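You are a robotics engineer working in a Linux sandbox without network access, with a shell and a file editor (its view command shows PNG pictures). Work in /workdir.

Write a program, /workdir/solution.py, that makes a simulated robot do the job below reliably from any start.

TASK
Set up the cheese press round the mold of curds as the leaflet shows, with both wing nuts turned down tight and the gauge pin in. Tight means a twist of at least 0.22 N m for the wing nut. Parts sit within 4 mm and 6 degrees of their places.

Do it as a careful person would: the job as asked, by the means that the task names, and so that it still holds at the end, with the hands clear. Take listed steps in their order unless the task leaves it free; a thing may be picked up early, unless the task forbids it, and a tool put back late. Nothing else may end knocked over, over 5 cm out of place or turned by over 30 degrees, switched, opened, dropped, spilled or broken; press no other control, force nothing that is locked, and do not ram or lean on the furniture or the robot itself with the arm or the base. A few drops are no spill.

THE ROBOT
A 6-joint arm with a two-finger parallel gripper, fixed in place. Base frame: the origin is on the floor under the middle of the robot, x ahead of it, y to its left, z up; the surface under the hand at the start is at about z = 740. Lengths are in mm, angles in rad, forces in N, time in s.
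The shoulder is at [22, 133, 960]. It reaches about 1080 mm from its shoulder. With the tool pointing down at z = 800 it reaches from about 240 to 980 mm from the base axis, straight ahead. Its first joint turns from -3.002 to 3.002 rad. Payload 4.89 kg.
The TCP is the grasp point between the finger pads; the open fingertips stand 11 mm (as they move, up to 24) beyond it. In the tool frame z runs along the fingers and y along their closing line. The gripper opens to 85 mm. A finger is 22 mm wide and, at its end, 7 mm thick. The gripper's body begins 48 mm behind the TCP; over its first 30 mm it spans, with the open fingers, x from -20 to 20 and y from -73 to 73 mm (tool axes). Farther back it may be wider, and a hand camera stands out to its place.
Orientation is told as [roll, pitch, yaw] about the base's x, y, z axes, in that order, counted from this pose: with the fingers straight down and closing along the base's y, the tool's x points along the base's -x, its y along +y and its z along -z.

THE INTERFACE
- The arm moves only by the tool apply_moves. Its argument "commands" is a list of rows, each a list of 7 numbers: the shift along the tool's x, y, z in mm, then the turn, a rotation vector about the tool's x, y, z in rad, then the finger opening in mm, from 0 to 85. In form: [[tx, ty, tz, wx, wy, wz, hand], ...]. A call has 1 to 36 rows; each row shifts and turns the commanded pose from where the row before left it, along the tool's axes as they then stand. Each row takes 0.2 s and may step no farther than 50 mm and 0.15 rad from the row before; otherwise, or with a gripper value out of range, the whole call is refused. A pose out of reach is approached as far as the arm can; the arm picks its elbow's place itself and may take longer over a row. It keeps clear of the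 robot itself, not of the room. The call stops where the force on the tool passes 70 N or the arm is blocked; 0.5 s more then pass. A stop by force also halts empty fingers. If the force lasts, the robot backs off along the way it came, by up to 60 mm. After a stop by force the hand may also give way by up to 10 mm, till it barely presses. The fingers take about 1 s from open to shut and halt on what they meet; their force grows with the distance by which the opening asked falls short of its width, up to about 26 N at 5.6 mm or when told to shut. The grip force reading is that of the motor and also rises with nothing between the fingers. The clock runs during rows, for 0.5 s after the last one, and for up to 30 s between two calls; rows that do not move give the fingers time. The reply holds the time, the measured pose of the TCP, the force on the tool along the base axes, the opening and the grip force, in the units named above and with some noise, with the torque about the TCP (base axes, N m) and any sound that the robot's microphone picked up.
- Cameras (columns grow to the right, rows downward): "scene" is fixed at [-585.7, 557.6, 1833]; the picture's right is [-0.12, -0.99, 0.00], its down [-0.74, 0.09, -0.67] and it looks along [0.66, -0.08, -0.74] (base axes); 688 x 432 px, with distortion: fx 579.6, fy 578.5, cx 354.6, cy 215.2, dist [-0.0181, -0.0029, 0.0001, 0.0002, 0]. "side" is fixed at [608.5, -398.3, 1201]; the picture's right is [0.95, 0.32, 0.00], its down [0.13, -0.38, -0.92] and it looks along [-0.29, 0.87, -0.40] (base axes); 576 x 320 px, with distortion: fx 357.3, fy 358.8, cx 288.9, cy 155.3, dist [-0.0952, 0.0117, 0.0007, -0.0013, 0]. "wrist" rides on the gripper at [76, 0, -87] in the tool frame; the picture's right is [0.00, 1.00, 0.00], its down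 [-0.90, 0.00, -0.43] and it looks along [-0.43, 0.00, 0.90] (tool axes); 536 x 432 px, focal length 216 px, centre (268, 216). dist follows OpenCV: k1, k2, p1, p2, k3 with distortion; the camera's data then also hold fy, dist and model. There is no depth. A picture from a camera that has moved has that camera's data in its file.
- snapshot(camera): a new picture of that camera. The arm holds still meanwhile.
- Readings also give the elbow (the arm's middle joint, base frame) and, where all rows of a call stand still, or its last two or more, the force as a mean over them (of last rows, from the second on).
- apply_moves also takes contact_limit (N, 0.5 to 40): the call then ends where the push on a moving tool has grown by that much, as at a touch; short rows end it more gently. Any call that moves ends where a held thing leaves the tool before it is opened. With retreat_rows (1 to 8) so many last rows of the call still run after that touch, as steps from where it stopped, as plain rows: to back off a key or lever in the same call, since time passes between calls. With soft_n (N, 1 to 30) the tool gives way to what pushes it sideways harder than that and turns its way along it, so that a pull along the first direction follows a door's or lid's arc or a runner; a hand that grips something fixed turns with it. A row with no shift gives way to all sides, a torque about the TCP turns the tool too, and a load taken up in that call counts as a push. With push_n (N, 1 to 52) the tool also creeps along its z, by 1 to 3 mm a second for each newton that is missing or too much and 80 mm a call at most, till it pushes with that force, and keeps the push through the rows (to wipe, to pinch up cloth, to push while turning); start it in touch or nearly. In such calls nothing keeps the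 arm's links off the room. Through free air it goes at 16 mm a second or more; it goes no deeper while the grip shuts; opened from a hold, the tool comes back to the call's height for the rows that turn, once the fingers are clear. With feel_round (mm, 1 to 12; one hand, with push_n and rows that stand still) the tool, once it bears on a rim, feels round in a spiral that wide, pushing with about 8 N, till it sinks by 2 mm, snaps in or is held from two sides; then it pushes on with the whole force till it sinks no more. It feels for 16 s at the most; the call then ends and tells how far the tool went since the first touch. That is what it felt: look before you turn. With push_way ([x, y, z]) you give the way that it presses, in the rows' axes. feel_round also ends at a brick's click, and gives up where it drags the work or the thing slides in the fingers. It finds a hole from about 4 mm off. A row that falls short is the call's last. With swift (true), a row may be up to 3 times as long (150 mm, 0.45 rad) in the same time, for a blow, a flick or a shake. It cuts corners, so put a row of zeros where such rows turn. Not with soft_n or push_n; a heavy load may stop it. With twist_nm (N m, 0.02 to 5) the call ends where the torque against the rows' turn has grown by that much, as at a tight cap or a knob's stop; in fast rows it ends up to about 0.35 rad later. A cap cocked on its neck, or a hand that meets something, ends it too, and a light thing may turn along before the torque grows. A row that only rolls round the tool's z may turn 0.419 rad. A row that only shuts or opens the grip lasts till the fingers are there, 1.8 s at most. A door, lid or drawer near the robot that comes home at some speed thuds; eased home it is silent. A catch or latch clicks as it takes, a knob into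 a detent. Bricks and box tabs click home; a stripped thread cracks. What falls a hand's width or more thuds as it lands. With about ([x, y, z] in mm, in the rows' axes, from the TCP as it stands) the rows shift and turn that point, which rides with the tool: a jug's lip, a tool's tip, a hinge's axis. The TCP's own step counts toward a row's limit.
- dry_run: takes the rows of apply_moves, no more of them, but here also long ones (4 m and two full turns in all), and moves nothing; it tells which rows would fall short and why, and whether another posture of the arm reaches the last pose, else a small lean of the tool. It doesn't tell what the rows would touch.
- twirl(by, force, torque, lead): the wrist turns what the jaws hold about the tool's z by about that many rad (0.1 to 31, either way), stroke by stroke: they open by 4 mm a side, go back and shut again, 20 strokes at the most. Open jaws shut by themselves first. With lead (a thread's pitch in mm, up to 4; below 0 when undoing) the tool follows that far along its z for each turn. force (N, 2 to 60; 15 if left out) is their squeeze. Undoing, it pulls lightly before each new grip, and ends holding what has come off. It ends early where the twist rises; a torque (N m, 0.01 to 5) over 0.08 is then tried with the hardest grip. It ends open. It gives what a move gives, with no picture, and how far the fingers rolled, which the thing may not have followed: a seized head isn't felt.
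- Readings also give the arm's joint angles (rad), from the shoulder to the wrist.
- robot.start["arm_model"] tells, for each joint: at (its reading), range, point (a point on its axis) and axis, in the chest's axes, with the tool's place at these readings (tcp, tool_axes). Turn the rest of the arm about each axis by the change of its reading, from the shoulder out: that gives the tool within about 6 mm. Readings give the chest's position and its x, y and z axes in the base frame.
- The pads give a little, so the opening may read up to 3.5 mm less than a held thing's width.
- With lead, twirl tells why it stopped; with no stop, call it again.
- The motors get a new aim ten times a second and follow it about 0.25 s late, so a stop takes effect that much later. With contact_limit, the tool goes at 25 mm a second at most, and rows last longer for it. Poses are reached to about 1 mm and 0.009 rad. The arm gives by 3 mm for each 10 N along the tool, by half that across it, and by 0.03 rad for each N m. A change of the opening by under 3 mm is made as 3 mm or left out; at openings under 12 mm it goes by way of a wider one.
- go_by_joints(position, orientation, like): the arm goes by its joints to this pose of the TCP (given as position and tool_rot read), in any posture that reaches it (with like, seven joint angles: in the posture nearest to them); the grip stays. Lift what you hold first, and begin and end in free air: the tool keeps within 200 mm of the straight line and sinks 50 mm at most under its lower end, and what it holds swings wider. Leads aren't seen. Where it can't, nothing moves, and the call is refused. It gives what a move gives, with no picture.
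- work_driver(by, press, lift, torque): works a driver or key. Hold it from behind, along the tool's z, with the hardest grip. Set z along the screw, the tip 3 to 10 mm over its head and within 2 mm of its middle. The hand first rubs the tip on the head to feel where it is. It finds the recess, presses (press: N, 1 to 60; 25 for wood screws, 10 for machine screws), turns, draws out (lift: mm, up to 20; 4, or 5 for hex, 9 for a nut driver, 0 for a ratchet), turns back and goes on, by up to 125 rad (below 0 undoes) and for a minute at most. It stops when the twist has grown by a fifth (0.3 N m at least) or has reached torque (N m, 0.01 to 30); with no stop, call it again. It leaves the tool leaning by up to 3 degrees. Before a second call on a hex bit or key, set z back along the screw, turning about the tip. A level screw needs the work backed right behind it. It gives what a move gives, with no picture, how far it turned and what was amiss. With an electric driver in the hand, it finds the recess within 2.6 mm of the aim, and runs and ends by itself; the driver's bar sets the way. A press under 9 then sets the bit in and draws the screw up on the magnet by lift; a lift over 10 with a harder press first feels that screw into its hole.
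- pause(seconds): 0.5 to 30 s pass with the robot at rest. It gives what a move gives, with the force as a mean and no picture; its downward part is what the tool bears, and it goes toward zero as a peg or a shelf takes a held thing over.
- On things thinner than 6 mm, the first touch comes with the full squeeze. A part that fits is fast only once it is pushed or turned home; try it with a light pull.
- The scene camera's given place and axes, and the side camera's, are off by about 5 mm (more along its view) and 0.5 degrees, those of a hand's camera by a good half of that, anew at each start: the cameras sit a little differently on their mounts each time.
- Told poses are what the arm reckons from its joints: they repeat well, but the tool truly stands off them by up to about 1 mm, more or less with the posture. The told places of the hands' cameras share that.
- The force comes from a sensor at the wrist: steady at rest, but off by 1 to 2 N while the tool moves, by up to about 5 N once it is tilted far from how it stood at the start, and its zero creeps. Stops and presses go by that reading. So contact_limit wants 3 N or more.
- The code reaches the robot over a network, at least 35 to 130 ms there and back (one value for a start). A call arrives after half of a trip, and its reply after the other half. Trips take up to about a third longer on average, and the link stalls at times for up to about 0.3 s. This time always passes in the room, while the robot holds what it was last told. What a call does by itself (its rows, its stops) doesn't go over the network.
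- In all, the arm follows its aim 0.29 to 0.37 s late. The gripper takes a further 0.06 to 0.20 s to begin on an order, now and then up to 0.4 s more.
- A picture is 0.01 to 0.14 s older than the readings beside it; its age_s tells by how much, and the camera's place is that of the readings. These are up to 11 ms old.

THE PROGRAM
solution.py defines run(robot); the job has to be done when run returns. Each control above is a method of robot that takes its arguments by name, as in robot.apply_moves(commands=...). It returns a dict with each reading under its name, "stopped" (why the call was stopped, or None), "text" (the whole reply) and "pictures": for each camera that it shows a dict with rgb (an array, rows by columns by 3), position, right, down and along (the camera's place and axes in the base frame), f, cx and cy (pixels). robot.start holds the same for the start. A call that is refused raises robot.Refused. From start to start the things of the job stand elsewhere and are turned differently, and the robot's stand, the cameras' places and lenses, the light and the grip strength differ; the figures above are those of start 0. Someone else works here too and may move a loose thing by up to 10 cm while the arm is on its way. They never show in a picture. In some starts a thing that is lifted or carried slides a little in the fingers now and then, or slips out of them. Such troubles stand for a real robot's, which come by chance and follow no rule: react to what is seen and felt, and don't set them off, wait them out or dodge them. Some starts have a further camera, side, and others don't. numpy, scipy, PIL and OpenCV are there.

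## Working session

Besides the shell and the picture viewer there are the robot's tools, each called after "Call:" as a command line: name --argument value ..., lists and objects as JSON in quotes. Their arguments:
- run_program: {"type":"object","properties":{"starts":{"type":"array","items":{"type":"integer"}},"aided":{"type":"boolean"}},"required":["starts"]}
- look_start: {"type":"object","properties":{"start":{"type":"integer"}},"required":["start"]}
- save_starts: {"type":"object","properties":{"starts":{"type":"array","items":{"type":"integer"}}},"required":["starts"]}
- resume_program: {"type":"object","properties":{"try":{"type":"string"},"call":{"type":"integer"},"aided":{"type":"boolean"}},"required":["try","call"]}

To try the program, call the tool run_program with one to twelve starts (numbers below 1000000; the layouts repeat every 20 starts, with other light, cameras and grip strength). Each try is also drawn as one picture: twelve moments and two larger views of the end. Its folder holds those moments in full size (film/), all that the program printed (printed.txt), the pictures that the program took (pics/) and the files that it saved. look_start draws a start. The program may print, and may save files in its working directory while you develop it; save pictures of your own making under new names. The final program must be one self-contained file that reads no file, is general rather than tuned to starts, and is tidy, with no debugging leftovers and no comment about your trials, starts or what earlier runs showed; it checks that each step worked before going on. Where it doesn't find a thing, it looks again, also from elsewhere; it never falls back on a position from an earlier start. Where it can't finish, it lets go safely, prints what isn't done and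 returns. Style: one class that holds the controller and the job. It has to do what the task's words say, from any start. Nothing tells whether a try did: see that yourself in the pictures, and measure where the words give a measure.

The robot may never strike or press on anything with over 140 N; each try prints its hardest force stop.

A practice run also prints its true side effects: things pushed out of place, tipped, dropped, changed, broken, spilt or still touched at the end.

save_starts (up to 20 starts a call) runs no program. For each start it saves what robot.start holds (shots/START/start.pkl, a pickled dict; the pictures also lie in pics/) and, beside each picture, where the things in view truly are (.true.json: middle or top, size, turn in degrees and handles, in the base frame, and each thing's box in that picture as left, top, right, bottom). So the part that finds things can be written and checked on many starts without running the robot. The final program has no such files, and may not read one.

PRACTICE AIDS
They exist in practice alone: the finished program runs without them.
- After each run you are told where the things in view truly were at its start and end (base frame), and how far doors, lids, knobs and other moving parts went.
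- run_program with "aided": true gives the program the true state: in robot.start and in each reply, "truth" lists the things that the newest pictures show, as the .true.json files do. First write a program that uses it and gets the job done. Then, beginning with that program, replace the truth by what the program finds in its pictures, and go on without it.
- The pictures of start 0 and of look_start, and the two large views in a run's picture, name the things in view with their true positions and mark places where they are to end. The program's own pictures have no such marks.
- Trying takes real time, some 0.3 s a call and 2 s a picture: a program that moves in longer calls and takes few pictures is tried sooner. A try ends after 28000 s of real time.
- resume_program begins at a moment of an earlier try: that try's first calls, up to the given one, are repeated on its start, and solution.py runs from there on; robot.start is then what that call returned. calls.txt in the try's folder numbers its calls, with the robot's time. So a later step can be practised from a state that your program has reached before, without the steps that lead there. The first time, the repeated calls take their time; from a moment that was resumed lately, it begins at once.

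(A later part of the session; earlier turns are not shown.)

Call:
run_program --starts '[0,1,2,3,4,5,6,7,8,9,10,11]' --aided true

```text
start 0: the program ran to its end; ended at 1041 s after 452 calls; force stops 0; side effects: none; picture: runs/045_start0/film.png
truly, at the start (base frame, mm): cheese press base middle [361.0, 530.0, 853.0], turned -45.0 degrees; whey dish middle [230.0, 725.0, 763.0], turned -45.0 degrees; curd mold middle [88.0, 767.0, 784.0], turned -45.0 degrees; follower disc middle [103.0, 568.0, 766.0], turned 113.0 degrees; pusher block middle [-17.0, 686.0, 771.0], turned -63.0 degrees; press bar middle [254.0, 463.0, 760.0], turned 130.0 degrees; top bar middle [626.0, 385.0, 758.0], turned -45.0 degrees; spring seat middle [402.0, 254.0, 756.0], turned -137.0 degrees; press spring middle [615.0, 130.0, 756.0], turned 123.0 degrees; brass collar middle [477.0, 257.0, 756.0], turned -87.0 degrees; spring seat middle [496.0, 325.0, 756.0], turned 73.0 degrees; press spring middle [392.0, 183.0, 749.0], turned 135.0 degrees; brass collar middle [617.0, 275.0, 756.0], turned -102.0 degrees; gauge pin middle [530.0, 170.0, 792.0], turned -45.0 degrees; wing nut middle [504.0, 99.0, 750.0], turned 66.0 degrees; wing nut middle [519.0, 371.0, 760.0], turned 90.0 degrees
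truly, at the end (base frame, mm): cheese press base middle [361.0, 530.0, 853.0], turned -45.0 degrees; whey dish middle [360.0, 532.0, 790.0], turned -111.0 degrees; curd mold middle [360.0, 531.0, 815.0], turned -59.0 degrees; follower disc middle [359.0, 530.0, 837.0], turned 82.0 degrees; pusher block middle [360.0, 531.0, 851.0], turned -87.0 degrees; press bar middle [361.0, 530.0, 880.0], turned 135.0 degrees; top bar middle [626.0, 385.0, 758.0], turned -45.0 degrees; spring seat middle [402.0, 254.0, 756.0], turned -137.0 degrees; press spring middle [615.0, 130.0, 756.0], turned 123.0 degrees; brass collar middle [477.0, 257.0, 756.0], turned -87.0 degrees; spring seat middle [496.0, 325.0, 756.0], turned 73.0 degrees; press spring middle [392.0, 183.0, 749.0], turned 135.0 degrees; brass collar middle [617.0, 275.0, 756.0], turned -102.0 degrees; gauge pin middle [530.0, 170.0, 792.0], turned -45.0 degrees; wing nut middle [133.0, 549.0, 760.0], turned 166.0 degrees; wing nut middle [277.0, 593.0, 891.0], turned 123.0 degrees
nut [([-103.0, -16.0, 111.0], 4)] OK ['the nut is nowhere to be seen', 'something is in the way of the fingers', 'something is in the way of the fingers'] 534 s
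real 2358 s, cpu 278 s, setbacks ["the press bar doesn't come along"]

start 1: the program ran to its end; ended at 872 s after 394 calls; force stops 0; side effects: none; picture: runs/045_start1/film.png
truly, at the start (base frame, mm): cheese press base middle [396.0, 566.0, 853.0], turned -45.0 degrees; whey dish middle [265.0, 760.0, 763.0], turned -45.0 degrees; curd mold middle [124.0, 803.0, 784.0], turned -45.0 degrees; follower disc middle [87.0, 580.0, 764.0], turned 153.0 degrees; pusher block middle [6.0, 785.0, 768.0], turned 117.0 degrees; press bar middle [337.0, 422.0, 760.0], turned -34.0 degrees; top bar middle [661.0, 421.0, 758.0], turned -45.0 degrees; spring seat middle [675.0, 244.0, 753.0], turned 40.0 degrees; press spring middle [454.0, 301.0, 768.0], turned 149.0 degrees; brass collar middle [637.0, 282.0, 756.0], turned 127.0 degrees; spring seat middle [598.0, 416.0, 756.0], turned 120.0 degrees; press spring middle [554.0, 158.0, 768.0], turned 135.0 degrees; brass collar middle [706.0, 304.0, 756.0], turned -94.0 degrees; gauge pin middle [566.0, 205.0, 792.0], turned -45.0 degrees; wing nut middle [445.0, 197.0, 749.0], turned -175.0 degrees; wing nut middle [648.0, 198.0, 749.0], turned -89.0 degrees
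truly, at the end (base frame, mm): cheese press base middle [396.0, 566.0, 853.0], turned -45.0 degrees; whey dish middle [396.0, 566.0, 790.0], turned -67.0 degrees; curd mold middle [397.0, 565.0, 815.0], turned -45.0 degrees; follower disc middle [396.0, 565.0, 837.0], turned 95.0 degrees; pusher block middle [396.0, 566.0, 851.0], turned 107.0 degrees; press bar middle [396.0, 566.0, 880.0], turned -45.0 degrees; top bar middle [661.0, 421.0, 758.0], turned -45.0 degrees; spring seat middle [675.0, 244.0, 753.0], turned 40.0 degrees; press spring middle [545.0, 314.0, 768.0], turned 146.0 degrees; brass collar middle [637.0, 282.0, 756.0], turned 127.0 degrees; spring seat middle [598.0, 416.0, 756.0], turned 120.0 degrees; press spring middle [471.0, 397.0, 761.0], turned -172.0 degrees; brass collar middle [360.0, 667.0, 783.0], turned -71.0 degrees; gauge pin middle [566.0, 205.0, 792.0], turned -45.0 degrees; wing nut middle [445.0, 197.0, 749.0], turned -175.0 degrees; wing nut middle [648.0, 198.0, 749.0], turned -89.0 degrees
spring [([171.0, -66.0, -18.0], 90)] OK [] 38 s
collar [([-98.0, 46.0, 4.0], 180)] LOST ['the collar is nowhere to be seen', 'the collar is nowhere to be seen'] 415 s
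real 2088 s, cpu 280 s, setbacks []

start 2: the program ran to its end; ended at 958 s after 492 calls; force stops 0; side effects: none; picture: runs/045_start2/film.png
truly, at the start (base frame, mm): cheese press base middle [573.0, 582.0, 853.0], turned 133.0 degrees; whey dish middle [406.0, 760.0, 763.0], turned -45.0 degrees; curd mold middle [265.0, 803.0, 784.0], turned -45.0 degrees; follower disc middle [293.0, 654.0, 766.0], turned -45.0 degrees; pusher block middle [179.0, 679.0, 771.0], turned -32.0 degrees; press bar middle [374.0, 492.0, 760.0], turned -18.0 degrees; top bar middle [802.0, 421.0, 758.0], turned -45.0 degrees; spring seat middle [626.0, 173.0, 744.0], turned 2.0 degrees; press spring middle [781.0, 365.0, 768.0], turned -108.0 degrees; brass collar middle [780.0, 274.0, 756.0], turned -148.0 degrees; spring seat middle [589.0, 308.0, 756.0], turned -68.0 degrees; press spring middle [542.0, 292.0, 768.0], turned 157.0 degrees; brass collar middle [621.0, 233.0, 756.0], turned 60.0 degrees; gauge pin middle [707.0, 205.0, 792.0], turned -45.0 degrees; wing nut middle [663.0, 304.0, 760.0], turned 31.0 degrees; wing nut middle [694.0, 447.0, 760.0], turned -142.0 degrees
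truly, at the end (base frame, mm): cheese press base middle [573.0, 582.0, 853.0], turned 133.0 degrees; whey dish middle [572.0, 583.0, 790.0], turned -70.0 degrees; curd mold middle [572.0, 583.0, 815.0], turned -48.0 degrees; follower disc middle [572.0, 583.0, 837.0], turned -70.0 degrees; pusher block middle [572.0, 584.0, 851.0], turned -75.0 degrees; press bar middle [573.0, 583.0, 878.0], turned -47.0 degrees; top bar middle [802.0, 421.0, 758.0], turned -45.0 degrees; spring seat middle [525.0, 386.0, 756.0], turned 121.0 degrees; press spring middle [715.0, 318.0, 761.0], turned 114.0 degrees; brass collar middle [393.0, 541.0, 756.0], turned -28.0 degrees; spring seat middle [589.0, 308.0, 756.0], turned -68.0 degrees; press spring middle [542.0, 292.0, 768.0], turned 157.0 degrees; brass collar middle [621.0, 233.0, 756.0], turned 60.0 degrees; gauge pin middle [707.0, 205.0, 792.0], turned -45.0 degrees; wing nut middle [296.0, 597.0, 761.0], turned 153.0 degrees; wing nut middle [365.0, 696.0, 761.0], turned -25.0 degrees
collar [([-95.0, -35.0, 4.0], 0)] OK [] 44 s
seat [([108.0, -32.0, 4.0], 0)] OK [] 46 s
nut [([-152.0, -186.0, -18.0], 90)] OK [] 71 s
spring [([281.0, -140.0, -18.0], 90)] OK [] 99 s
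nut [([-202.0, -95.0, -18.0], 90)] OK [] 75 s
real 2026 s, cpu 166 s, setbacks []

start 3: the program ran to its end; ended at 1285 s after 575 calls; force stops 0; side effects: none; picture: runs/045_start3/film.png
truly, at the start (base frame, mm): cheese press base middle [431.0, 601.0, 853.0], turned -45.0 degrees; whey dish middle [301.0, 795.0, 763.0], turned -45.0 degrees; curd mold middle [159.0, 838.0, 784.0], turned -45.0 degrees; follower disc middle [123.0, 615.0, 764.0], turned -55.0 degrees; pusher block middle [215.0, 684.0, 771.0], turned -34.0 degrees; press bar middle [325.0, 495.0, 760.0], turned -45.0 degrees; top bar middle [697.0, 456.0, 758.0], turned -45.0 degrees; spring seat middle [675.0, 273.0, 756.0], turned -72.0 degrees; press spring middle [641.0, 451.0, 768.0], turned -60.0 degrees; brass collar middle [643.0, 165.0, 744.0], turned -133.0 degrees; spring seat middle [422.0, 264.0, 744.0], turned -75.0 degrees; press spring middle [576.0, 486.0, 768.0], turned 93.0 degrees; brass collar middle [679.0, 209.0, 744.0], turned -56.0 degrees; gauge pin middle [601.0, 240.0, 792.0], turned -45.0 degrees; wing nut middle [438.0, 324.0, 760.0], turned -14.0 degrees; wing nut middle [516.0, 332.0, 760.0], turned -132.0 degrees
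truly, at the end (base frame, mm): cheese press base middle [431.0, 601.0, 853.0], turned -45.0 degrees; whey dish middle [432.0, 602.0, 790.0], turned -69.0 degrees; curd mold middle [433.0, 601.0, 815.0], turned -36.0 degrees; follower disc middle [432.0, 602.0, 837.0], turned -115.0 degrees; pusher block middle [432.0, 602.0, 851.0], turned -29.0 degrees; press bar middle [431.0, 601.0, 878.0], turned -45.0 degrees; top bar middle [697.0, 456.0, 758.0], turned -45.0 degrees; spring seat middle [221.0, 588.0, 756.0], turned 42.0 degrees; press spring middle [198.0, 788.0, 761.0], turned 31.0 degrees; brass collar middle [643.0, 165.0, 744.0], turned -133.0 degrees; spring seat middle [422.0, 264.0, 744.0], turned -75.0 degrees; press spring middle [576.0, 486.0, 768.0], turned 93.0 degrees; brass collar middle [679.0, 209.0, 744.0], turned -56.0 degrees; gauge pin middle [601.0, 240.0, 792.0], turned -45.0 degrees; wing nut middle [525.0, 542.0, 788.0], turned 19.0 degrees; wing nut middle [190.0, 690.0, 761.0], turned 165.0 degrees
seat [([-97.0, -37.0, 5.0], 0)] OK [] 45 s
nut [([-89.0, -134.0, -17.0], 90)] OK [] 156 s
spring [([-78.0, -26.0, 19.0], 43)] OK ['the spring is no longer where it was'] 116 s
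nut [([107.0, 24.0, 10.0], 90)] LOST ['the nut is nowhere to be seen', 'the nut is nowhere to be seen'] 400 s
real 2816 s, cpu 326 s, setbacks ['the follower is no longer where it was']

start 4: the program ran to its end; ended at 1076 s after 521 calls; force stops 0; side effects: none; picture: runs/045_start4/film.png
truly, at the start (base frame, mm): cheese press base middle [396.0, 566.0, 853.0], turned -45.0 degrees; whey dish middle [265.0, 760.0, 763.0], turned -45.0 degrees; curd mold middle [124.0, 803.0, 784.0], turned -45.0 degrees; follower disc middle [147.0, 612.0, 766.0], turned 30.0 degrees; pusher block middle [-32.0, 744.0, 769.0], turned -171.0 degrees; press bar middle [290.0, 460.0, 760.0], turned -45.0 degrees; top bar middle [661.0, 421.0, 758.0], turned -45.0 degrees; spring seat middle [571.0, 320.0, 756.0], turned 178.0 degrees; press spring middle [491.0, 155.0, 756.0], turned -31.0 degrees; brass collar middle [618.0, 204.0, 756.0], turned -154.0 degrees; spring seat middle [428.0, 230.0, 744.0], turned 41.0 degrees; press spring middle [633.0, 257.0, 768.0], turned 166.0 degrees; brass collar middle [545.0, 264.0, 756.0], turned -121.0 degrees; gauge pin middle [566.0, 205.0, 792.0], turned -45.0 degrees; wing nut middle [619.0, 348.0, 760.0], turned 175.0 degrees; wing nut middle [580.0, 161.0, 760.0], turned -58.0 degrees
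truly, at the end (base frame, mm): cheese press base middle [396.0, 566.0, 853.0], turned -45.0 degrees; whey dish middle [396.0, 565.0, 790.0], turned -132.0 degrees; curd mold middle [396.0, 566.0, 815.0], turned -50.0 degrees; follower disc middle [395.0, 566.0, 837.0], turned 6.0 degrees; pusher block middle [395.0, 567.0, 851.0], turned -178.0 degrees; press bar middle [396.0, 566.0, 880.0], turned -45.0 degrees; top bar middle [661.0, 421.0, 758.0], turned -45.0 degrees; spring seat middle [571.0, 320.0, 756.0], turned 178.0 degrees; press spring middle [491.0, 155.0, 756.0], turned -31.0 degrees; brass collar middle [618.0, 204.0, 756.0], turned -154.0 degrees; spring seat middle [428.0, 230.0, 744.0], turned 41.0 degrees; press spring middle [164.0, 583.0, 761.0], turned -16.0 degrees; brass collar middle [545.0, 264.0, 756.0], turned -121.0 degrees; gauge pin middle [566.0, 205.0, 792.0], turned -45.0 degrees; wing nut middle [140.0, 781.0, 761.0], turned -145.0 degrees; wing nut middle [452.0, 328.0, 761.0], turned 128.0 degrees
nut [([-209.0, 15.0, -18.0], 90)] OK [] 210 s
spring [([-186.0, -276.0, -30.0], 90)] OK ['the spring is nowhere to be seen'] 263 s
real 2547 s, cpu 232 s, setbacks []

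start 5: the program ran to its end; ended at 624 s after 316 calls; force stops 0; side effects: none; picture: runs/045_start5/film.png
truly, at the start (base frame, mm): cheese press base middle [431.0, 672.0, 853.0], turned -45.0 degrees; whey dish middle [301.0, 866.0, 763.0], turned -45.0 degrees; curd mold middle [159.0, 909.0, 784.0], turned -45.0 degrees; follower disc middle [127.0, 668.0, 762.0], turned 46.0 degrees; pusher block middle [58.0, 850.0, 771.0], turned 25.0 degrees; press bar middle [325.0, 566.0, 760.0], turned -45.0 degrees; top bar middle [762.0, 481.0, 758.0], turned -129.0 degrees; spring seat middle [509.0, 260.0, 744.0], turned 132.0 degrees; press spring middle [648.0, 572.0, 768.0], turned 84.0 degrees; brass collar middle [506.0, 337.0, 756.0], turned 158.0 degrees; spring seat middle [509.0, 448.0, 756.0], turned -39.0 degrees; press spring middle [462.0, 306.0, 756.0], turned -52.0 degrees; brass collar middle [674.0, 359.0, 756.0], turned -24.0 degrees; gauge pin middle [601.0, 311.0, 792.0], turned -45.0 degrees; wing nut middle [477.0, 399.0, 760.0], turned -133.0 degrees; wing nut middle [629.0, 387.0, 760.0], turned -45.0 degrees
truly, at the end (base frame, mm): cheese press base middle [431.0, 671.0, 853.0], turned -45.0 degrees; whey dish middle [431.0, 670.0, 790.0], turned -53.0 degrees; curd mold middle [431.0, 671.0, 815.0], turned -34.0 degrees; follower disc middle [430.0, 671.0, 837.0], turned 48.0 degrees; pusher block middle [430.0, 672.0, 851.0], turned -3.0 degrees; press bar middle [431.0, 671.0, 878.0], turned -45.0 degrees; top bar middle [762.0, 481.0, 758.0], turned -129.0 degrees; spring seat middle [509.0, 260.0, 744.0], turned 132.0 degrees; press spring middle [648.0, 572.0, 768.0], turned 84.0 degrees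; brass collar middle [506.0, 336.0, 756.0], turned 158.0 degrees; spring seat middle [509.0, 448.0, 756.0], turned -39.0 degrees; press spring middle [295.0, 845.0, 768.0], turned -106.0 degrees; brass collar middle [674.0, 358.0, 756.0], turned -24.0 degrees; gauge pin middle [601.0, 311.0, 792.0], turned -45.0 degrees; wing nut middle [478.0, 400.0, 761.0], turned -133.0 degrees; wing nut middle [356.0, 709.0, 790.0], turned 156.0 degrees
spring [([-114.0, 27.0, 17.0], 0)] OK [] 41 s
nut [([-80.0, -26.0, 12.0], 4)] LOST ['no grip on the nut would do', 'no grip on the nut would do', 'no grip on the nut would do', 'no grip on the nut would do', 'no grip on the nut would do'] 81 s
real 1392 s, cpu 111 s, setbacks []

start 6: the program ran to its end; ended at 1105 s after 424 calls; force stops 0; side effects: none; picture: runs/045_start6/film.png
truly, at the start (base frame, mm): cheese press base middle [431.0, 530.0, 853.0], turned -45.0 degrees; whey dish middle [301.0, 725.0, 763.0], turned -45.0 degrees; curd mold middle [159.0, 767.0, 784.0], turned -45.0 degrees; follower disc middle [155.0, 562.0, 766.0], turned 155.0 degrees; pusher block middle [66.0, 637.0, 771.0], turned -40.0 degrees; press bar middle [308.0, 442.0, 760.0], turned -49.0 degrees; top bar middle [697.0, 385.0, 758.0], turned -45.0 degrees; spring seat middle [580.0, 272.0, 756.0], turned 5.0 degrees; press spring middle [673.0, 141.0, 749.0], turned 44.0 degrees; brass collar middle [476.0, 165.0, 744.0], turned 173.0 degrees; spring seat middle [749.0, 234.0, 744.0], turned -63.0 degrees; press spring middle [649.0, 297.0, 768.0], turned -19.0 degrees; brass collar middle [423.0, 255.0, 751.0], turned -15.0 degrees; gauge pin middle [601.0, 170.0, 792.0], turned -45.0 degrees; wing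 nut middle [640.0, 221.0, 760.0], turned -127.0 degrees; wing nut middle [601.0, 113.0, 760.0], turned -58.0 degrees
truly, at the end (base frame, mm): cheese press base middle [431.0, 530.0, 853.0], turned -45.0 degrees; whey dish middle [432.0, 531.0, 790.0], turned -70.0 degrees; curd mold middle [430.0, 530.0, 815.0], turned -46.0 degrees; follower disc middle [430.0, 531.0, 837.0], turned 123.0 degrees; pusher block middle [430.0, 532.0, 851.0], turned -79.0 degrees; press bar middle [431.0, 530.0, 878.0], turned -45.0 degrees; top bar middle [697.0, 385.0, 758.0], turned -45.0 degrees; spring seat middle [580.0, 272.0, 756.0], turned 5.0 degrees; press spring middle [673.0, 141.0, 749.0], turned 44.0 degrees; brass collar middle [476.0, 165.0, 744.0], turned 173.0 degrees; spring seat middle [749.0, 234.0, 744.0], turned -63.0 degrees; press spring middle [649.0, 297.0, 768.0], turned -19.0 degrees; brass collar middle [423.0, 254.0, 751.0], turned -15.0 degrees; gauge pin middle [601.0, 170.0, 792.0], turned -45.0 degrees; wing nut middle [642.0, 223.0, 760.0], turned -127.0 degrees; wing nut middle [541.0, 355.0, 762.0], turned 142.0 degrees
nut [([202.0, -45.0, -16.0], 0)] LOST ['the nut is nowhere to be seen', 'the nut is nowhere to be seen'] 556 s
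real 2523 s, cpu 378 s, setbacks ['the follower is no longer where it was']

start 7: the program ran to its end; ended at 1304 s after 558 calls; force stops 0; side effects: none; picture: runs/045_start7/film.png
truly, at the start (base frame, mm): cheese press base middle [467.0, 495.0, 853.0], turned -45.0 degrees; whey dish middle [336.0, 689.0, 763.0], turned -45.0 degrees; curd mold middle [194.0, 732.0, 784.0], turned -45.0 degrees; follower disc middle [198.0, 571.0, 766.0], turned -72.0 degrees; pusher block middle [88.0, 656.0, 771.0], turned -33.0 degrees; press bar middle [361.0, 389.0, 760.0], turned -45.0 degrees; top bar middle [732.0, 350.0, 758.0], turned -45.0 degrees; spring seat middle [653.0, 360.0, 756.0], turned -77.0 degrees; press spring middle [678.0, 122.0, 768.0], turned -108.0 degrees; brass collar middle [833.0, 241.0, 744.0], turned 38.0 degrees; spring seat middle [659.0, 36.0, 744.0], turned -53.0 degrees; press spring middle [735.0, 214.0, 768.0], turned -176.0 degrees; brass collar middle [694.0, 294.0, 756.0], turned 143.0 degrees; gauge pin middle [636.0, 134.0, 792.0], turned -45.0 degrees; wing nut middle [516.0, 158.0, 750.0], turned 47.0 degrees; wing nut middle [730.0, 147.0, 749.0], turned 72.0 degrees
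truly, at the end (base frame, mm): cheese press base middle [467.0, 495.0, 853.0], turned -45.0 degrees; whey dish middle [466.0, 495.0, 790.0], turned -110.0 degrees; curd mold middle [467.0, 495.0, 815.0], turned -106.0 degrees; follower disc middle [467.0, 495.0, 837.0], turned -88.0 degrees; pusher block middle [467.0, 496.0, 851.0], turned -52.0 degrees; press bar middle [466.0, 495.0, 878.0], turned -45.0 degrees; top bar middle [732.0, 350.0, 758.0], turned -45.0 degrees; spring seat middle [653.0, 360.0, 756.0], turned -77.0 degrees; press spring middle [289.0, 625.0, 768.0], turned 22.0 degrees; brass collar middle [281.0, 456.0, 756.0], turned 56.0 degrees; spring seat middle [227.0, 540.0, 756.0], turned 52.0 degrees; press spring middle [735.0, 214.0, 768.0], turned -176.0 degrees; brass collar middle [694.0, 294.0, 756.0], turned 143.0 degrees; gauge pin middle [636.0, 134.0, 792.0], turned -45.0 degrees; wing nut middle [524.0, 269.0, 762.0], turned 141.0 degrees; wing nut middle [748.0, 134.0, 748.0], turned 92.0 degrees
spring [([-117.0, -33.0, 16.0], 0)] OK [] 41 s
collar [([-99.0, -38.0, 4.0], 0)] OK [] 44 s
seat [([-114.0, -35.0, 4.0], 0)] OK [] 38 s
nut [([200.0, -119.0, -17.0], 180)] LOST ['the nut is nowhere to be seen', 'the nut is nowhere to be seen'] 495 s
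real 2871 s, cpu 354 s, setbacks []

start 8: the program ran to its end; ended at 761 s after 373 calls; force stops 0; side effects: none; picture: runs/045_start8/film.png
truly, at the start (base frame, mm): cheese press base middle [467.0, 707.0, 853.0], turned -45.0 degrees; whey dish middle [336.0, 902.0, 763.0], turned -45.0 degrees; curd mold middle [194.0, 944.0, 784.0], turned -45.0 degrees; follower disc middle [223.0, 795.0, 766.0], turned -45.0 degrees; pusher block middle [78.0, 805.0, 768.0], turned -148.0 degrees; press bar middle [328.0, 636.0, 760.0], turned -61.0 degrees; top bar middle [728.0, 593.0, 758.0], turned 142.0 degrees; spring seat middle [709.0, 520.0, 756.0], turned 103.0 degrees; press spring middle [530.0, 431.0, 768.0], turned -178.0 degrees; brass collar middle [734.0, 423.0, 756.0], turned -150.0 degrees; spring seat middle [627.0, 271.0, 752.0], turned -3.0 degrees; press spring middle [559.0, 304.0, 749.0], turned -44.0 degrees; brass collar middle [764.0, 479.0, 756.0], turned -162.0 degrees; gauge pin middle [636.0, 346.0, 792.0], turned -45.0 degrees; wing nut middle [496.0, 488.0, 760.0], turned 71.0 degrees; wing nut middle [711.0, 362.0, 760.0], turned -135.0 degrees
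truly, at the end (base frame, mm): cheese press base middle [467.0, 707.0, 853.0], turned -45.0 degrees; whey dish middle [467.0, 706.0, 790.0], turned -30.0 degrees; curd mold middle [466.0, 708.0, 815.0], turned -107.0 degrees; follower disc middle [465.0, 708.0, 837.0], turned -69.0 degrees; pusher block middle [465.0, 708.0, 851.0], turned 174.0 degrees; press bar middle [467.0, 707.0, 878.0], turned -45.0 degrees; top bar middle [728.0, 593.0, 758.0], turned 142.0 degrees; spring seat middle [709.0, 520.0, 756.0], turned 103.0 degrees; press spring middle [530.0, 431.0, 768.0], turned -178.0 degrees; brass collar middle [252.0, 811.0, 756.0], turned -89.0 degrees; spring seat middle [382.0, 940.0, 756.0], turned -100.0 degrees; press spring middle [559.0, 304.0, 749.0], turned -44.0 degrees; brass collar middle [764.0, 479.0, 756.0], turned -162.0 degrees; gauge pin middle [636.0, 346.0, 792.0], turned -45.0 degrees; wing nut middle [496.0, 488.0, 760.0], turned 71.0 degrees; wing nut middle [711.0, 362.0, 760.0], turned -135.0 degrees
collar [([-197.0, -70.0, -23.0], 0)] OK [] 46 s
seat [([-224.0, 105.0, -23.0], 180)] LOST ['the seat is nowhere to be seen', 'the seat is nowhere to be seen'] 251 s
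real 1521 s, cpu 138 s, setbacks ['stopped in row 7: the held thing left the tool; the commande']

start 9: the program ran to its end; ended at 1171 s after 521 calls; force stops 0; side effects: none; picture: runs/045_start9/film.png
truly, at the start (base frame, mm): cheese press base middle [537.0, 495.0, 853.0], turned -45.0 degrees; whey dish middle [406.0, 690.0, 763.0], turned -45.0 degrees; curd mold middle [265.0, 732.0, 784.0], turned -45.0 degrees; follower disc middle [285.0, 459.0, 765.0], turned -132.0 degrees; pusher block middle [163.0, 603.0, 771.0], turned 32.0 degrees; press bar middle [484.0, 366.0, 760.0], turned 136.0 degrees; top bar middle [802.0, 350.0, 758.0], turned -45.0 degrees; spring seat middle [694.0, 395.0, 756.0], turned -45.0 degrees; press spring middle [594.0, 130.0, 756.0], turned -113.0 degrees; brass collar middle [605.0, 259.0, 756.0], turned 6.0 degrees; spring seat middle [751.0, 308.0, 756.0], turned 129.0 degrees; press spring middle [614.0, 198.0, 768.0], turned -115.0 degrees; brass collar middle [665.0, 272.0, 756.0], turned 38.0 degrees; gauge pin middle [707.0, 134.0, 792.0], turned -45.0 degrees; wing nut middle [678.0, 172.0, 760.0], turned -48.0 degrees; wing nut middle [682.0, 82.0, 760.0], turned -160.0 degrees
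truly, at the end (base frame, mm): cheese press base middle [537.0, 495.0, 853.0], turned -45.0 degrees; whey dish middle [538.0, 496.0, 790.0], turned -114.0 degrees; curd mold middle [537.0, 497.0, 815.0], turned -98.0 degrees; follower disc middle [537.0, 496.0, 837.0], turned -160.0 degrees; pusher block middle [537.0, 496.0, 851.0], turned 5.0 degrees; press bar middle [537.0, 495.0, 880.0], turned 135.0 degrees; top bar middle [803.0, 350.0, 758.0], turned -45.0 degrees; spring seat middle [694.0, 395.0, 756.0], turned -45.0 degrees; press spring middle [402.0, 726.0, 761.0], turned -29.0 degrees; brass collar middle [605.0, 259.0, 756.0], turned 6.0 degrees; spring seat middle [765.0, 237.0, 756.0], turned 175.0 degrees; press spring middle [614.0, 198.0, 768.0], turned -115.0 degrees; brass collar middle [665.0, 272.0, 756.0], turned 38.0 degrees; gauge pin middle [707.0, 134.0, 792.0], turned -45.0 degrees; wing nut middle [677.0, 174.0, 760.0], turned -48.0 degrees; wing nut middle [352.0, 640.0, 761.0], turned 151.0 degrees
seat [([91.0, 88.0, -14.0], 90)] OK [] 80 s
nut [([-203.0, 11.0, -18.0], 90)] OK [] 58 s
spring [([-224.0, 45.0, -18.0], 90)] OK ['the spring is nowhere to be seen'] 479 s
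real 2450 s, cpu 263 s, setbacks ['the pusher is no longer where it was', 'stopped in row 5: the held thing left the tool; the commande']

start 10: the program ran to its end; ended at 1002 s after 456 calls; force stops 0; side effects: none; picture: runs/045_start10/film.png
truly, at the start (base frame, mm): cheese press base middle [431.0, 460.0, 853.0], turned -45.0 degrees; whey dish middle [301.0, 654.0, 763.0], turned -45.0 degrees; curd mold middle [159.0, 697.0, 784.0], turned -45.0 degrees; follower disc middle [164.0, 518.0, 766.0], turned 146.0 degrees; pusher block middle [19.0, 566.0, 766.0], turned -5.0 degrees; press bar middle [350.0, 305.0, 760.0], turned 130.0 degrees; top bar middle [724.0, 314.0, 758.0], turned -148.0 degrees; spring seat middle [508.0, 175.0, 756.0], turned -7.0 degrees; press spring middle [498.0, 48.0, 756.0], turned -87.0 degrees; brass collar middle [687.0, 179.0, 756.0], turned -128.0 degrees; spring seat middle [555.0, 258.0, 756.0], turned 40.0 degrees; press spring middle [687.0, 125.0, 768.0], turned 81.0 degrees; brass collar middle [762.0, 145.0, 744.0], turned -96.0 degrees; gauge pin middle [601.0, 99.0, 792.0], turned -45.0 degrees; wing nut middle [480.0, 226.0, 760.0], turned -1.0 degrees; wing nut middle [615.0, 11.0, 748.0], turned -100.0 degrees
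truly, at the end (base frame, mm): cheese press base middle [431.0, 460.0, 853.0], turned -45.0 degrees; whey dish middle [432.0, 460.0, 790.0], turned -107.0 degrees; curd mold middle [431.0, 459.0, 815.0], turned -53.0 degrees; follower disc middle [430.0, 459.0, 837.0], turned 109.0 degrees; pusher block middle [430.0, 460.0, 851.0], turned -25.0 degrees; press bar middle [431.0, 459.0, 880.0], turned 135.0 degrees; top bar middle [724.0, 314.0, 758.0], turned -148.0 degrees; spring seat middle [508.0, 175.0, 756.0], turned -7.0 degrees; press spring middle [498.0, 48.0, 756.0], turned -87.0 degrees; brass collar middle [687.0, 179.0, 756.0], turned -128.0 degrees; spring seat middle [555.0, 258.0, 756.0], turned 40.0 degrees; press spring middle [154.0, 576.0, 768.0], turned 159.0 degrees; brass collar middle [762.0, 145.0, 744.0], turned -96.0 degrees; gauge pin middle [601.0, 99.0, 792.0], turned -45.0 degrees; wing nut middle [216.0, 661.0, 762.0], turned 162.0 degrees; wing nut middle [202.0, 480.0, 761.0], turned 158.0 degrees
nut [([-194.0, 73.0, -17.0], 0)] OK [] 47 s
spring [([-101.0, -106.0, -11.0], 0)] OK [] 44 s
nut [([218.0, 254.0, -30.0], 90)] OK ['the nut is nowhere to be seen'] 373 s
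real 2210 s, cpu 242 s, setbacks []

start 11: the program ran to its end; ended at 681 s after 301 calls; force stops 0; side effects: none; picture: runs/045_start11/film.png
truly, at the start (base frame, mm): cheese press base middle [502.0, 672.0, 853.0], turned -45.0 degrees; whey dish middle [371.0, 866.0, 763.0], turned -45.0 degrees; curd mold middle [230.0, 909.0, 784.0], turned -45.0 degrees; follower disc middle [258.0, 760.0, 766.0], turned -45.0 degrees; pusher block middle [154.0, 720.0, 766.0], turned -11.0 degrees; press bar middle [365.0, 587.0, 760.0], turned -69.0 degrees; top bar middle [767.0, 527.0, 758.0], turned -45.0 degrees; spring seat middle [640.0, 360.0, 756.0], turned 24.0 degrees; press spring middle [768.0, 460.0, 768.0], turned -58.0 degrees; brass collar middle [697.0, 274.0, 756.0], turned 16.0 degrees; spring seat middle [732.0, 411.0, 756.0], turned -106.0 degrees; press spring middle [460.0, 363.0, 756.0], turned 115.0 degrees; brass collar middle [573.0, 326.0, 756.0], turned 34.0 degrees; gauge pin middle [672.0, 311.0, 792.0], turned -45.0 degrees; wing nut middle [660.0, 514.0, 760.0], turned -121.0 degrees; wing nut middle [549.0, 460.0, 760.0], turned 132.0 degrees
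truly, at the end (base frame, mm): cheese press base middle [502.0, 672.0, 853.0], turned -45.0 degrees; whey dish middle [501.0, 672.0, 790.0], turned -89.0 degrees; curd mold middle [502.0, 671.0, 815.0], turned -52.0 degrees; follower disc middle [502.0, 672.0, 837.0], turned -49.0 degrees; pusher block middle [502.0, 672.0, 851.0], turned -70.0 degrees; press bar middle [502.0, 671.0, 878.0], turned -45.0 degrees; top bar middle [767.0, 527.0, 758.0], turned -45.0 degrees; spring seat middle [640.0, 360.0, 756.0], turned 24.0 degrees; press spring middle [535.0, 595.0, 790.0], turned -115.0 degrees; brass collar middle [697.0, 274.0, 756.0], turned 16.0 degrees; spring seat middle [732.0, 411.0, 756.0], turned -106.0 degrees; press spring middle [460.0, 363.0, 756.0], turned 115.0 degrees; brass collar middle [573.0, 326.0, 756.0], turned 34.0 degrees; gauge pin middle [672.0, 311.0, 792.0], turned -45.0 degrees; wing nut middle [661.0, 516.0, 760.0], turned -121.0 degrees; wing nut middle [548.0, 461.0, 761.0], turned 132.0 degrees
spring [([78.0, -31.0, 11.0], 82)] LOST ['the spring is nowhere to be seen', 'the spring is nowhere to be seen'] 232 s
real 1546 s, cpu 199 s, setbacks []
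```

```bash
cd /workdir; ls; wc -l src/*.py; awk 'length>120{print FILENAME": "FNR": "length}' src/*.py; python3 -m pyflakes core.py 2>&1 | head
```

```text
__pycache__
build.py
cal.py
chk.sh
ck
collect.py
core.py
dev.py
devlib.py
final_v1.py
final_v2.py
geo.py
mock.py
mont.py
o1.py
o10.py
o11.py
o12.py
o13.py
o14.py
o15.py
o16.py
o17.py
o18.py
o19.py
o2.py
o20.py
o21.py
o22.py
o23.py
o24.py
o25.py
o26.py
o27.py
o28.py
o29.py
o3.py
o30.py
o31.py
o32.py
o33.py
o34.py
o35.py
o36.py
o37.py
o38.py
o39.py
o4.py
o40.py
o41.py
o42.py
o43.py
o44.py
o45.py
o46.py
o47.py
o48.py
o49.py
o5.py
o6.py
o7.py
o8.py
o9.py
off.py
ortho.py
p1.py
p2.py
pics
runs
rv.py
shots
show.sh
solution.py
src
src_v2
start0
sub.py
sv.sh
t1.py
t10.py
t11.py
t12.py
t13.py
t2.py
t3.py
t4.py
t5.py
t6.py
t7.py
t8.py
t9.py
tdev.py
tool_list.py
tq.py
viz.py
  206 src/1_geometry.py
  158 src/2_parts.py
  347 src/3_vision.py
   57 src/4_arm.py
  250 src/5_control.py
  224 src/6_search.py
  379 src/7_hands.py
  118 src/8_job.py
 1739 total
python3.13: No module named pyflakes
```

```bash
cd /workdir; cat build.py; diff -r src_v2 src
```

```text
import glob,sys
src=''.join(open(f).read() for f in sorted(glob.glob('/workdir/src/[0-9]_*.py')))
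src=src.rstrip()+'\n'
open('/workdir/core.py','w').write(src)
if len(sys.argv)>1:
    open('/workdir/solution.py','w').write(src+('' if sys.argv[1]=='final' else '\n\n'+open(sys.argv[1]).read()))
diff -r src_v2/2_parts.py src/2_parts.py
113c113
<     "press bar": [pinch(x * X, side * Y, -Z, 34, 6) for x in (0, 12, -12, 24, -24) for side in (1, -1)],
---
>     "press bar": [pinch(x * X, side * Y, -Z, 34, 6, -5) for x in (0, 12, -12, 24, -24) for side in (1, -1)],
diff -r src_v2/5_control.py src/5_control.py
171c171
<         """Poses of a free way to a goal: up, across and down."""
---
>         """Poses of a free way to a goal: up, across and down; from under a bar, first back along the tool."""
178c178,185
<         def free(way, margin):
---
>         def backed_out(end):
>             for depth in range(0, 101, 25) if end[2, 2] > -0.99 else ():
>                 leg = [end @ pose(-back * Z) for back in range(0, depth + 1, 25)]
>                 if all(gap(shifted(leg[-1], rise * Z)) >= least for rise in range(20, 201, 20)):
>                     return leg
>             return [end]
> 
>         def free(way, ends, margin):
182c189
<                 upright = min(flat_distance(tool[:3, 3], end[:3, 3]) for end in (start, goal)) < 1
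---
>                 upright = min(flat_distance(tool[:3, 3], end[:3, 3]) for end in ends) < 1
188a196
>         out, into = backed_out(start), backed_out(goal)
191c199
<             up, down = self.way_up(start, height, slant), self.way_up(goal, height, slant)[::-1]
---
>             up, down = (leg[:-1] + self.way_up(leg[-1], height, slant) for leg in (out, into))
193,194c201,202
<                 way = up[1:] + poses_between(up[-1], down[0], long_way=long_way) + down[1:]
<                 if free(way, margin):
---
>                 way = up[1:] + poses_between(up[-1], down[-1], long_way=long_way) + down[-2::-1]
>                 if free(way, out + into, margin):
diff -r src_v2/7_hands.py src/7_hands.py
17c17,18
<             if lean > (0.14 if lying_nut else 0.85) or small and abs(slope - skew) > 0.45:
---
>             askew = small and abs(slope - skew) > (0.14 if lying_nut else 0.45)
>             if askew or lean > (0.14 if lying_nut and direct else 0.85):
19c20
<             if lying_nut:
---
>             if lying_nut and lean <= 0.14:
21c22,25
<             for aside, play in product((0, 4, -4, 7, -7) if small else [0], (12, 7)):
---
>             asides = [0, 4, -4, 7, -7] if small else [0]
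>             if lying_nut and not direct:        # the very tips of its wings will do to lay it aside
>                 asides.append(-9.5 * np.sign(axes[:, 0] @ thing.pose[:3, 2]))
>             for aside, play in product(asides, (12, 7)):
63c67,68
<         if self.feel(30 * Z, 10.0, 15.0):
---
>         roofed = self.clearance(shifted(tool, 30 * Z), self.width, self.obstacles()) < 1.0
>         if self.feel(30 * (-tool[:3, 2] if roofed else Z), 10.0, 15.0):
102,103c107,108
<     def push_clear(self, thing):
<         """Pushes a small thing that lies in a tight spot into the open; tells whether there was a way to."""
---
>     def pushes(self, thing):
>         """Where the fingers can start, and which way they go, to push a thing toward the open; plainest first."""
105,113c110,128
<         room = cKDTree(np.vstack([points, self.mat_edge()])[:, :2])
<         ways = sorted(ROUND, key=lambda way: -room.query(place[:2] + 35 * way[:2])[0])
<         for way, side in product(ways[:12] * (thing.kind in SMALL), (1, -1)):
<             behind_it = place + (((own - place) @ way).min() - 16) * way
<             tools = [pose(behind_it + along * way, tool_axes(heading(side * way))) for along in range(0, 41, 8)]
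<             start = shifted(tools[0], (2 - min(self.headroom(tool, 12) for tool in tools)) * Z)
<             if (start[2, 3] - fingertip(12) < own[:, 2].max() - 3
<                     and self.floor(own + 35 * way).max() <= self.floor(place[None])[0]
<                     and all(self.clearance(shifted(start, along * way), 12, points) > 3 for along in (0, 20, 40))
---
>         room = cKDTree(np.vstack([points[points[:, 2] > own[:, 2].min() + 2], self.mat_edge()])[:, :2])
> 
>         def passable(way):
>             swept = np.vstack([own + along * way + 1.5 * Z for along in (12, 24, 36)])
>             return room.query(place[:2] + 35 * way[:2])[0] > room.query(place[:2])[0] - 2 and all(
>                 distance_to(other.part.solids, carry(inverse(other.pose), swept)).min() > -1
>                 for other in self.others(thing) + [self.mat])
> 
>         ways = list(filter(passable, ROUND))
>         ways.sort(key=lambda way: -room.query(place[:2] + np.outer((35, 130), way[:2]))[0] @ (1, 0.1))
>         for lean, aside, way, yaw in product((0, 0.3, -0.3, 0.6, -0.6), (0, 7, -7), ways, np.arange(4) * np.pi / 2):
>             axes = turn(lean * way) @ tool_axes(heading(way) + yaw)
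>             back = 16 + 6 * abs(np.sin(yaw)) - ((own - place) @ way).min()
>             start = pose(place - back * way + aside * np.cross(Z, way) - fingertip(12) * axes[:, 2], axes)
>             start[2, 3] += 1.5 - min(self.headroom(shifted(start, along * way), 12) for along in (0, 40))
>             path = [shifted(start, step) for step in (30 * Z, 0, 20 * way, 40 * way)]
>             if (min(self.clearance(shifted(start, along * way), 12, own) for along in (12, 18, 24)) < -2
>                     and self.clearance(start, 12, own) > 1.5
>                     and all(self.clearance(tool, 12, points) > 2 for tool in path)
115c130,137
<                 self.opening = 12.0
---
>                 yield start, way
> 
>     def push_clear(self, thing):
>         """Pushes a small thing that lies in a tight spot into the open; tells whether there was a way to."""
>         self.opening = 12.0
>         for start, way in islice(self.pushes(thing), 12 * (thing.kind in SMALL)):
>             if self.way_to(shifted(start, 30 * Z)):
>                 self.failed.append(pose(thing.pose[:3, 3]))
119c141
<                     thing.pose = shifted(thing.pose, 35 * way)
---
>                     thing.pose = shifted(thing.pose, max(0, (self.tool() - start)[:3, 3] @ way - 8) * way)
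121d142
<                 self.failed.append(pose(place))
148c169
<         for spot, swerve in product(spots[np.argsort(-merit)[:30]], (0, 0.8, -0.8, 1.6, -1.6, 2.4, -2.4, 3.1)):
---
>         for spot, swerve in product(spots[np.argsort(-merit)[:200:5]], (0, 0.8, -0.8, 1.6, -1.6, 2.4, -2.4, 3.1)):
154c175
<                     and self.arm_is_free(self.posture(tool), points) and self.way_to(over)):
---
>                     and self.arm_is_free(self.posture(tool), points, 30.0) and self.way_to(over)):
```

```bash
cd /workdir; python3 build.py final; cp solution.py final_v3.py; rm -rf src_v3; cp -r src src_v3; python3 - <<'E'
import ast,re,builtins,collections
src=open('solution.py').read()
t=ast.parse(src)
words=collections.Counter(re.findall(r'[A-Za-z_]\w*',src))
defs=set()
for n in ast.walk(t):
    if isinstance(n,(ast.FunctionDef,ast.ClassDef)): defs.add(n.name)
    elif isinstance(n,ast.Name) and isinstance(n.ctx,ast.Store): defs.add(n.id)
    elif isinstance(n,ast.arg): defs.add(n.arg)
    elif isinstance(n,(ast.Import,ast.ImportFrom)):
        for a in n.names: defs.add((a.asname or a.name).split('.')[0])
print('once',[d for d in defs if words[d]==1])
print('undefined',{n.id for n in ast.walk(t) if isinstance(n,ast.Name) and isinstance(n.ctx,ast.Load) and n.id not in defs and not hasattr(builtins,n.id)})
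# unused locals
for f in ast.walk(t):
    if isinstance(f,ast.FunctionDef):
        st={n.id for n in ast.walk(f) if isinstance(n,ast.Name) and isinstance(n.ctx,ast.Store)}
        ld={n.id for n in ast.walk(f) if isinstance(n,ast.Name) and isinstance(n.ctx,ast.Load)}
        u=st-ld-{'_'}
        if u: print(f.name,u)
print([ (n.name) for n in t.body if isinstance(n,ast.ClassDef)])
print(re.findall(r'.*(?:open\(|print\(|devlib|truth|pickle|imwrite).*',src))
E
python3 -c "import solution; print('ok')"; head -20 solution.py; cat src/8_job.py
```

```text
once ['__init__', 'run']
undefined {'setback'}
['CheesePress']
['        print(f"Not finished, as {reason}. Not in place: {\', \'.join(step.kind for step in self.steps_left())}.")', '            print("The wing nuts are not both tight.")', '                print(f"Trying again, as {setback}.")']
ok
"""Sets up a cheese press round a mold of curds, step by step as its leaflet shows.

Every part is known by its shape and found by fitting that shape to the edges in the hand
camera's pictures. Lengths are in mm, angles in rad, and poses are 4 x 4 matrices.
"""
from collections import Counter
from contextlib import suppress
from functools import lru_cache
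from itertools import islice, product
from types import SimpleNamespace

import cv2
import numpy as np
from scipy.spatial import cKDTree
from scipy.spatial.transform import Rotation

X, Y, Z = np.eye(3)
DOWN = np.diag([-1.0, 1.0, -1.0])       # the tool's axes at zero roll, pitch and yaw
Setback = RuntimeError                  # raised where a step has gone wrong and may be tried anew

    # ------------------------------------------------------------------------ tightening

    def stroke(self, nut):
        """Pinches a nut's hub and turns it by half a turn, or till it is tight.

        The pads slip on the hub before they drive the wings, which gives warning of the seat.
        From there it goes in steps so small that the twist can't pass its peak.
        """
        zero, first = self.reading["torque"][2], self.joints()[5]
        last, started = min(first + np.pi, self.arm.limits[5, 1] - 0.15), nut.turned > RUN / 2
        self.opening, twist, enough = HUB - 8, 0.0, TIGHT if started else 0.3
        if nut.turned + last - first < RUN + 0.2:
            self.roll(last - first, PITCH, twist_nm=0.4 if started else 0.15)
        elif nut.stiff:
            self.set_fingers(HUB - 8)
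        else:
            self.roll(last - first, PITCH, 0.1, twist_nm=0.12)
        while self.holding():
            twist = self.reading["torque"][2] - zero
            if twist >= enough or self.joints()[5] > last - 0.05:
                break
            self.glide(self.tool() @ pose(axes=turn(min(0.12, (PEAK - twist) / STIFFNESS) * Z)))
        cocked = twist >= enough and not started
        if cocked:
            self.roll(max(-1.5, -2.9 - self.joints()[5]))
        angle = self.joints()[5] - first
        nut.turned, nut.stiff, nut.tight = nut.turned + angle, twist > 0.1, started and twist >= TIGHT
        nut.pose = nudged(nut.pose, np.r_[0, 0, -PITCH * angle / (2 * np.pi), 0, 0, -angle])
        nut.pose[2, 3] = max(nut.pose[2, 3], self.base.pose[2, 3] + ROD_TOP)
        if cocked:
            raise Setback("the nut jams on its thread")

    def turn_down(self, nut):
        """Turns a nut a few times to start it, and later by a single turn, so that the other one keeps up."""
        place = nut.pose[:3, 3] + (fingertip(HUB) + 13) * Z
        tools = [pose(place, tool_axes(heading(side * nut.pose[:3, 0]))) for side in (1, -1)]
        tool = min(tools, key=lambda tool: np.inf if self.posture(tool) is None else self.posture(tool)[5])
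        self.opening = 48.0
        self.travel(tool)
        self.align(tool)
        if self.feel(-18 * Z, 3.0, 5.0):
            raise Setback("something is in the way of the fingers")
        for left in reversed(range(2 if nut.turned > RUN / 2 else 6)):
            self.stroke(nut)
            there, self.opening = self.holding(), 48.0
            if nut.tight or not there or not left or self.joints()[5] < 0.15:
                break
            self.roll(-np.pi)
        self.set_fingers(48)
        self.shift(30 * Z)
        if not there and not self.follow_base() or nut.turned > 1.8 * RUN and not nut.tight:
            nut.step = None
            raise Setback("the nut hasn't taken hold on its rod")

    # ------------------------------------------------------------------------ the job

    def recover(self):
        """Frees the hand after a setback."""
        tool = self.tool()
        if self.held and self.holding():
            self.shift(10 * Z, 5.0)
            return self.lay_aside()
        if self.held:
            place = carry(tool, self.grip[:3, 3])
            place[2] = self.floor(place[None])[0]
            self.held.pose = pose(place) @ RESTING[self.held.kind][0]
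            self.held = self.grip = None
        self.set_fingers(max(self.opening, self.reading["grip_width"] + 6))
        self.feel(-30 * tool[:3, 2], 5.0, 10.0)

    def steps_left(self):
        done = [thing.step for thing in self.things]
        return [step for step in STEPS if step not in done]

    def advance(self):
        """Does the next thing that is due."""
        step, loose = self.steps_left()[0], [nut for nut in self.known("nut") if not nut.tight]
        if self.mat is None:
            self.find_base()
            self.survey(self.calibrate_camera())
        elif step.kind == "pin" and loose:
            self.turn_down(min(loose, key=lambda nut: nut.turned))
        else:
            self.install(step)

    def give_up(self, reason):
        """Lets go safely and tells what isn't done."""
        with suppress(Setback, ValueError, self.robot.Refused):
            self.recover()
        if self.held:
            self.feel(-400 * Z, 3.0, 5.0)
            self.let_go()
        print(f"Not finished, as {reason}. Not in place: {', '.join(step.kind for step in self.steps_left())}.")
        if sum(nut.tight for nut in self.known("nut")) < 2:
            print("The wing nuts are not both tight.")

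    def work(self):
        """Goes through the leaflet; after a setback the step is tried anew."""
        setbacks, troubled = Counter(), False
        while self.steps_left():
            stage = len(self.steps_left())
            try:
                if troubled:
                    self.recover()
                self.advance()
                troubled = False
            except (Setback, ValueError, self.robot.Refused) as setback:
                setbacks[stage] += 2 if "nowhere" in str(setback) else 1        # a vain search counts double
                troubled = True
                if setbacks[stage] > 7:
                    self.give_up(setback)
                    break
                print(f"Trying again, as {setback}.")
        self.shift(max(0, self.table + 380 - self.tool()[2, 3]) * Z)


def run(robot):
    CheesePress(robot).work()
```

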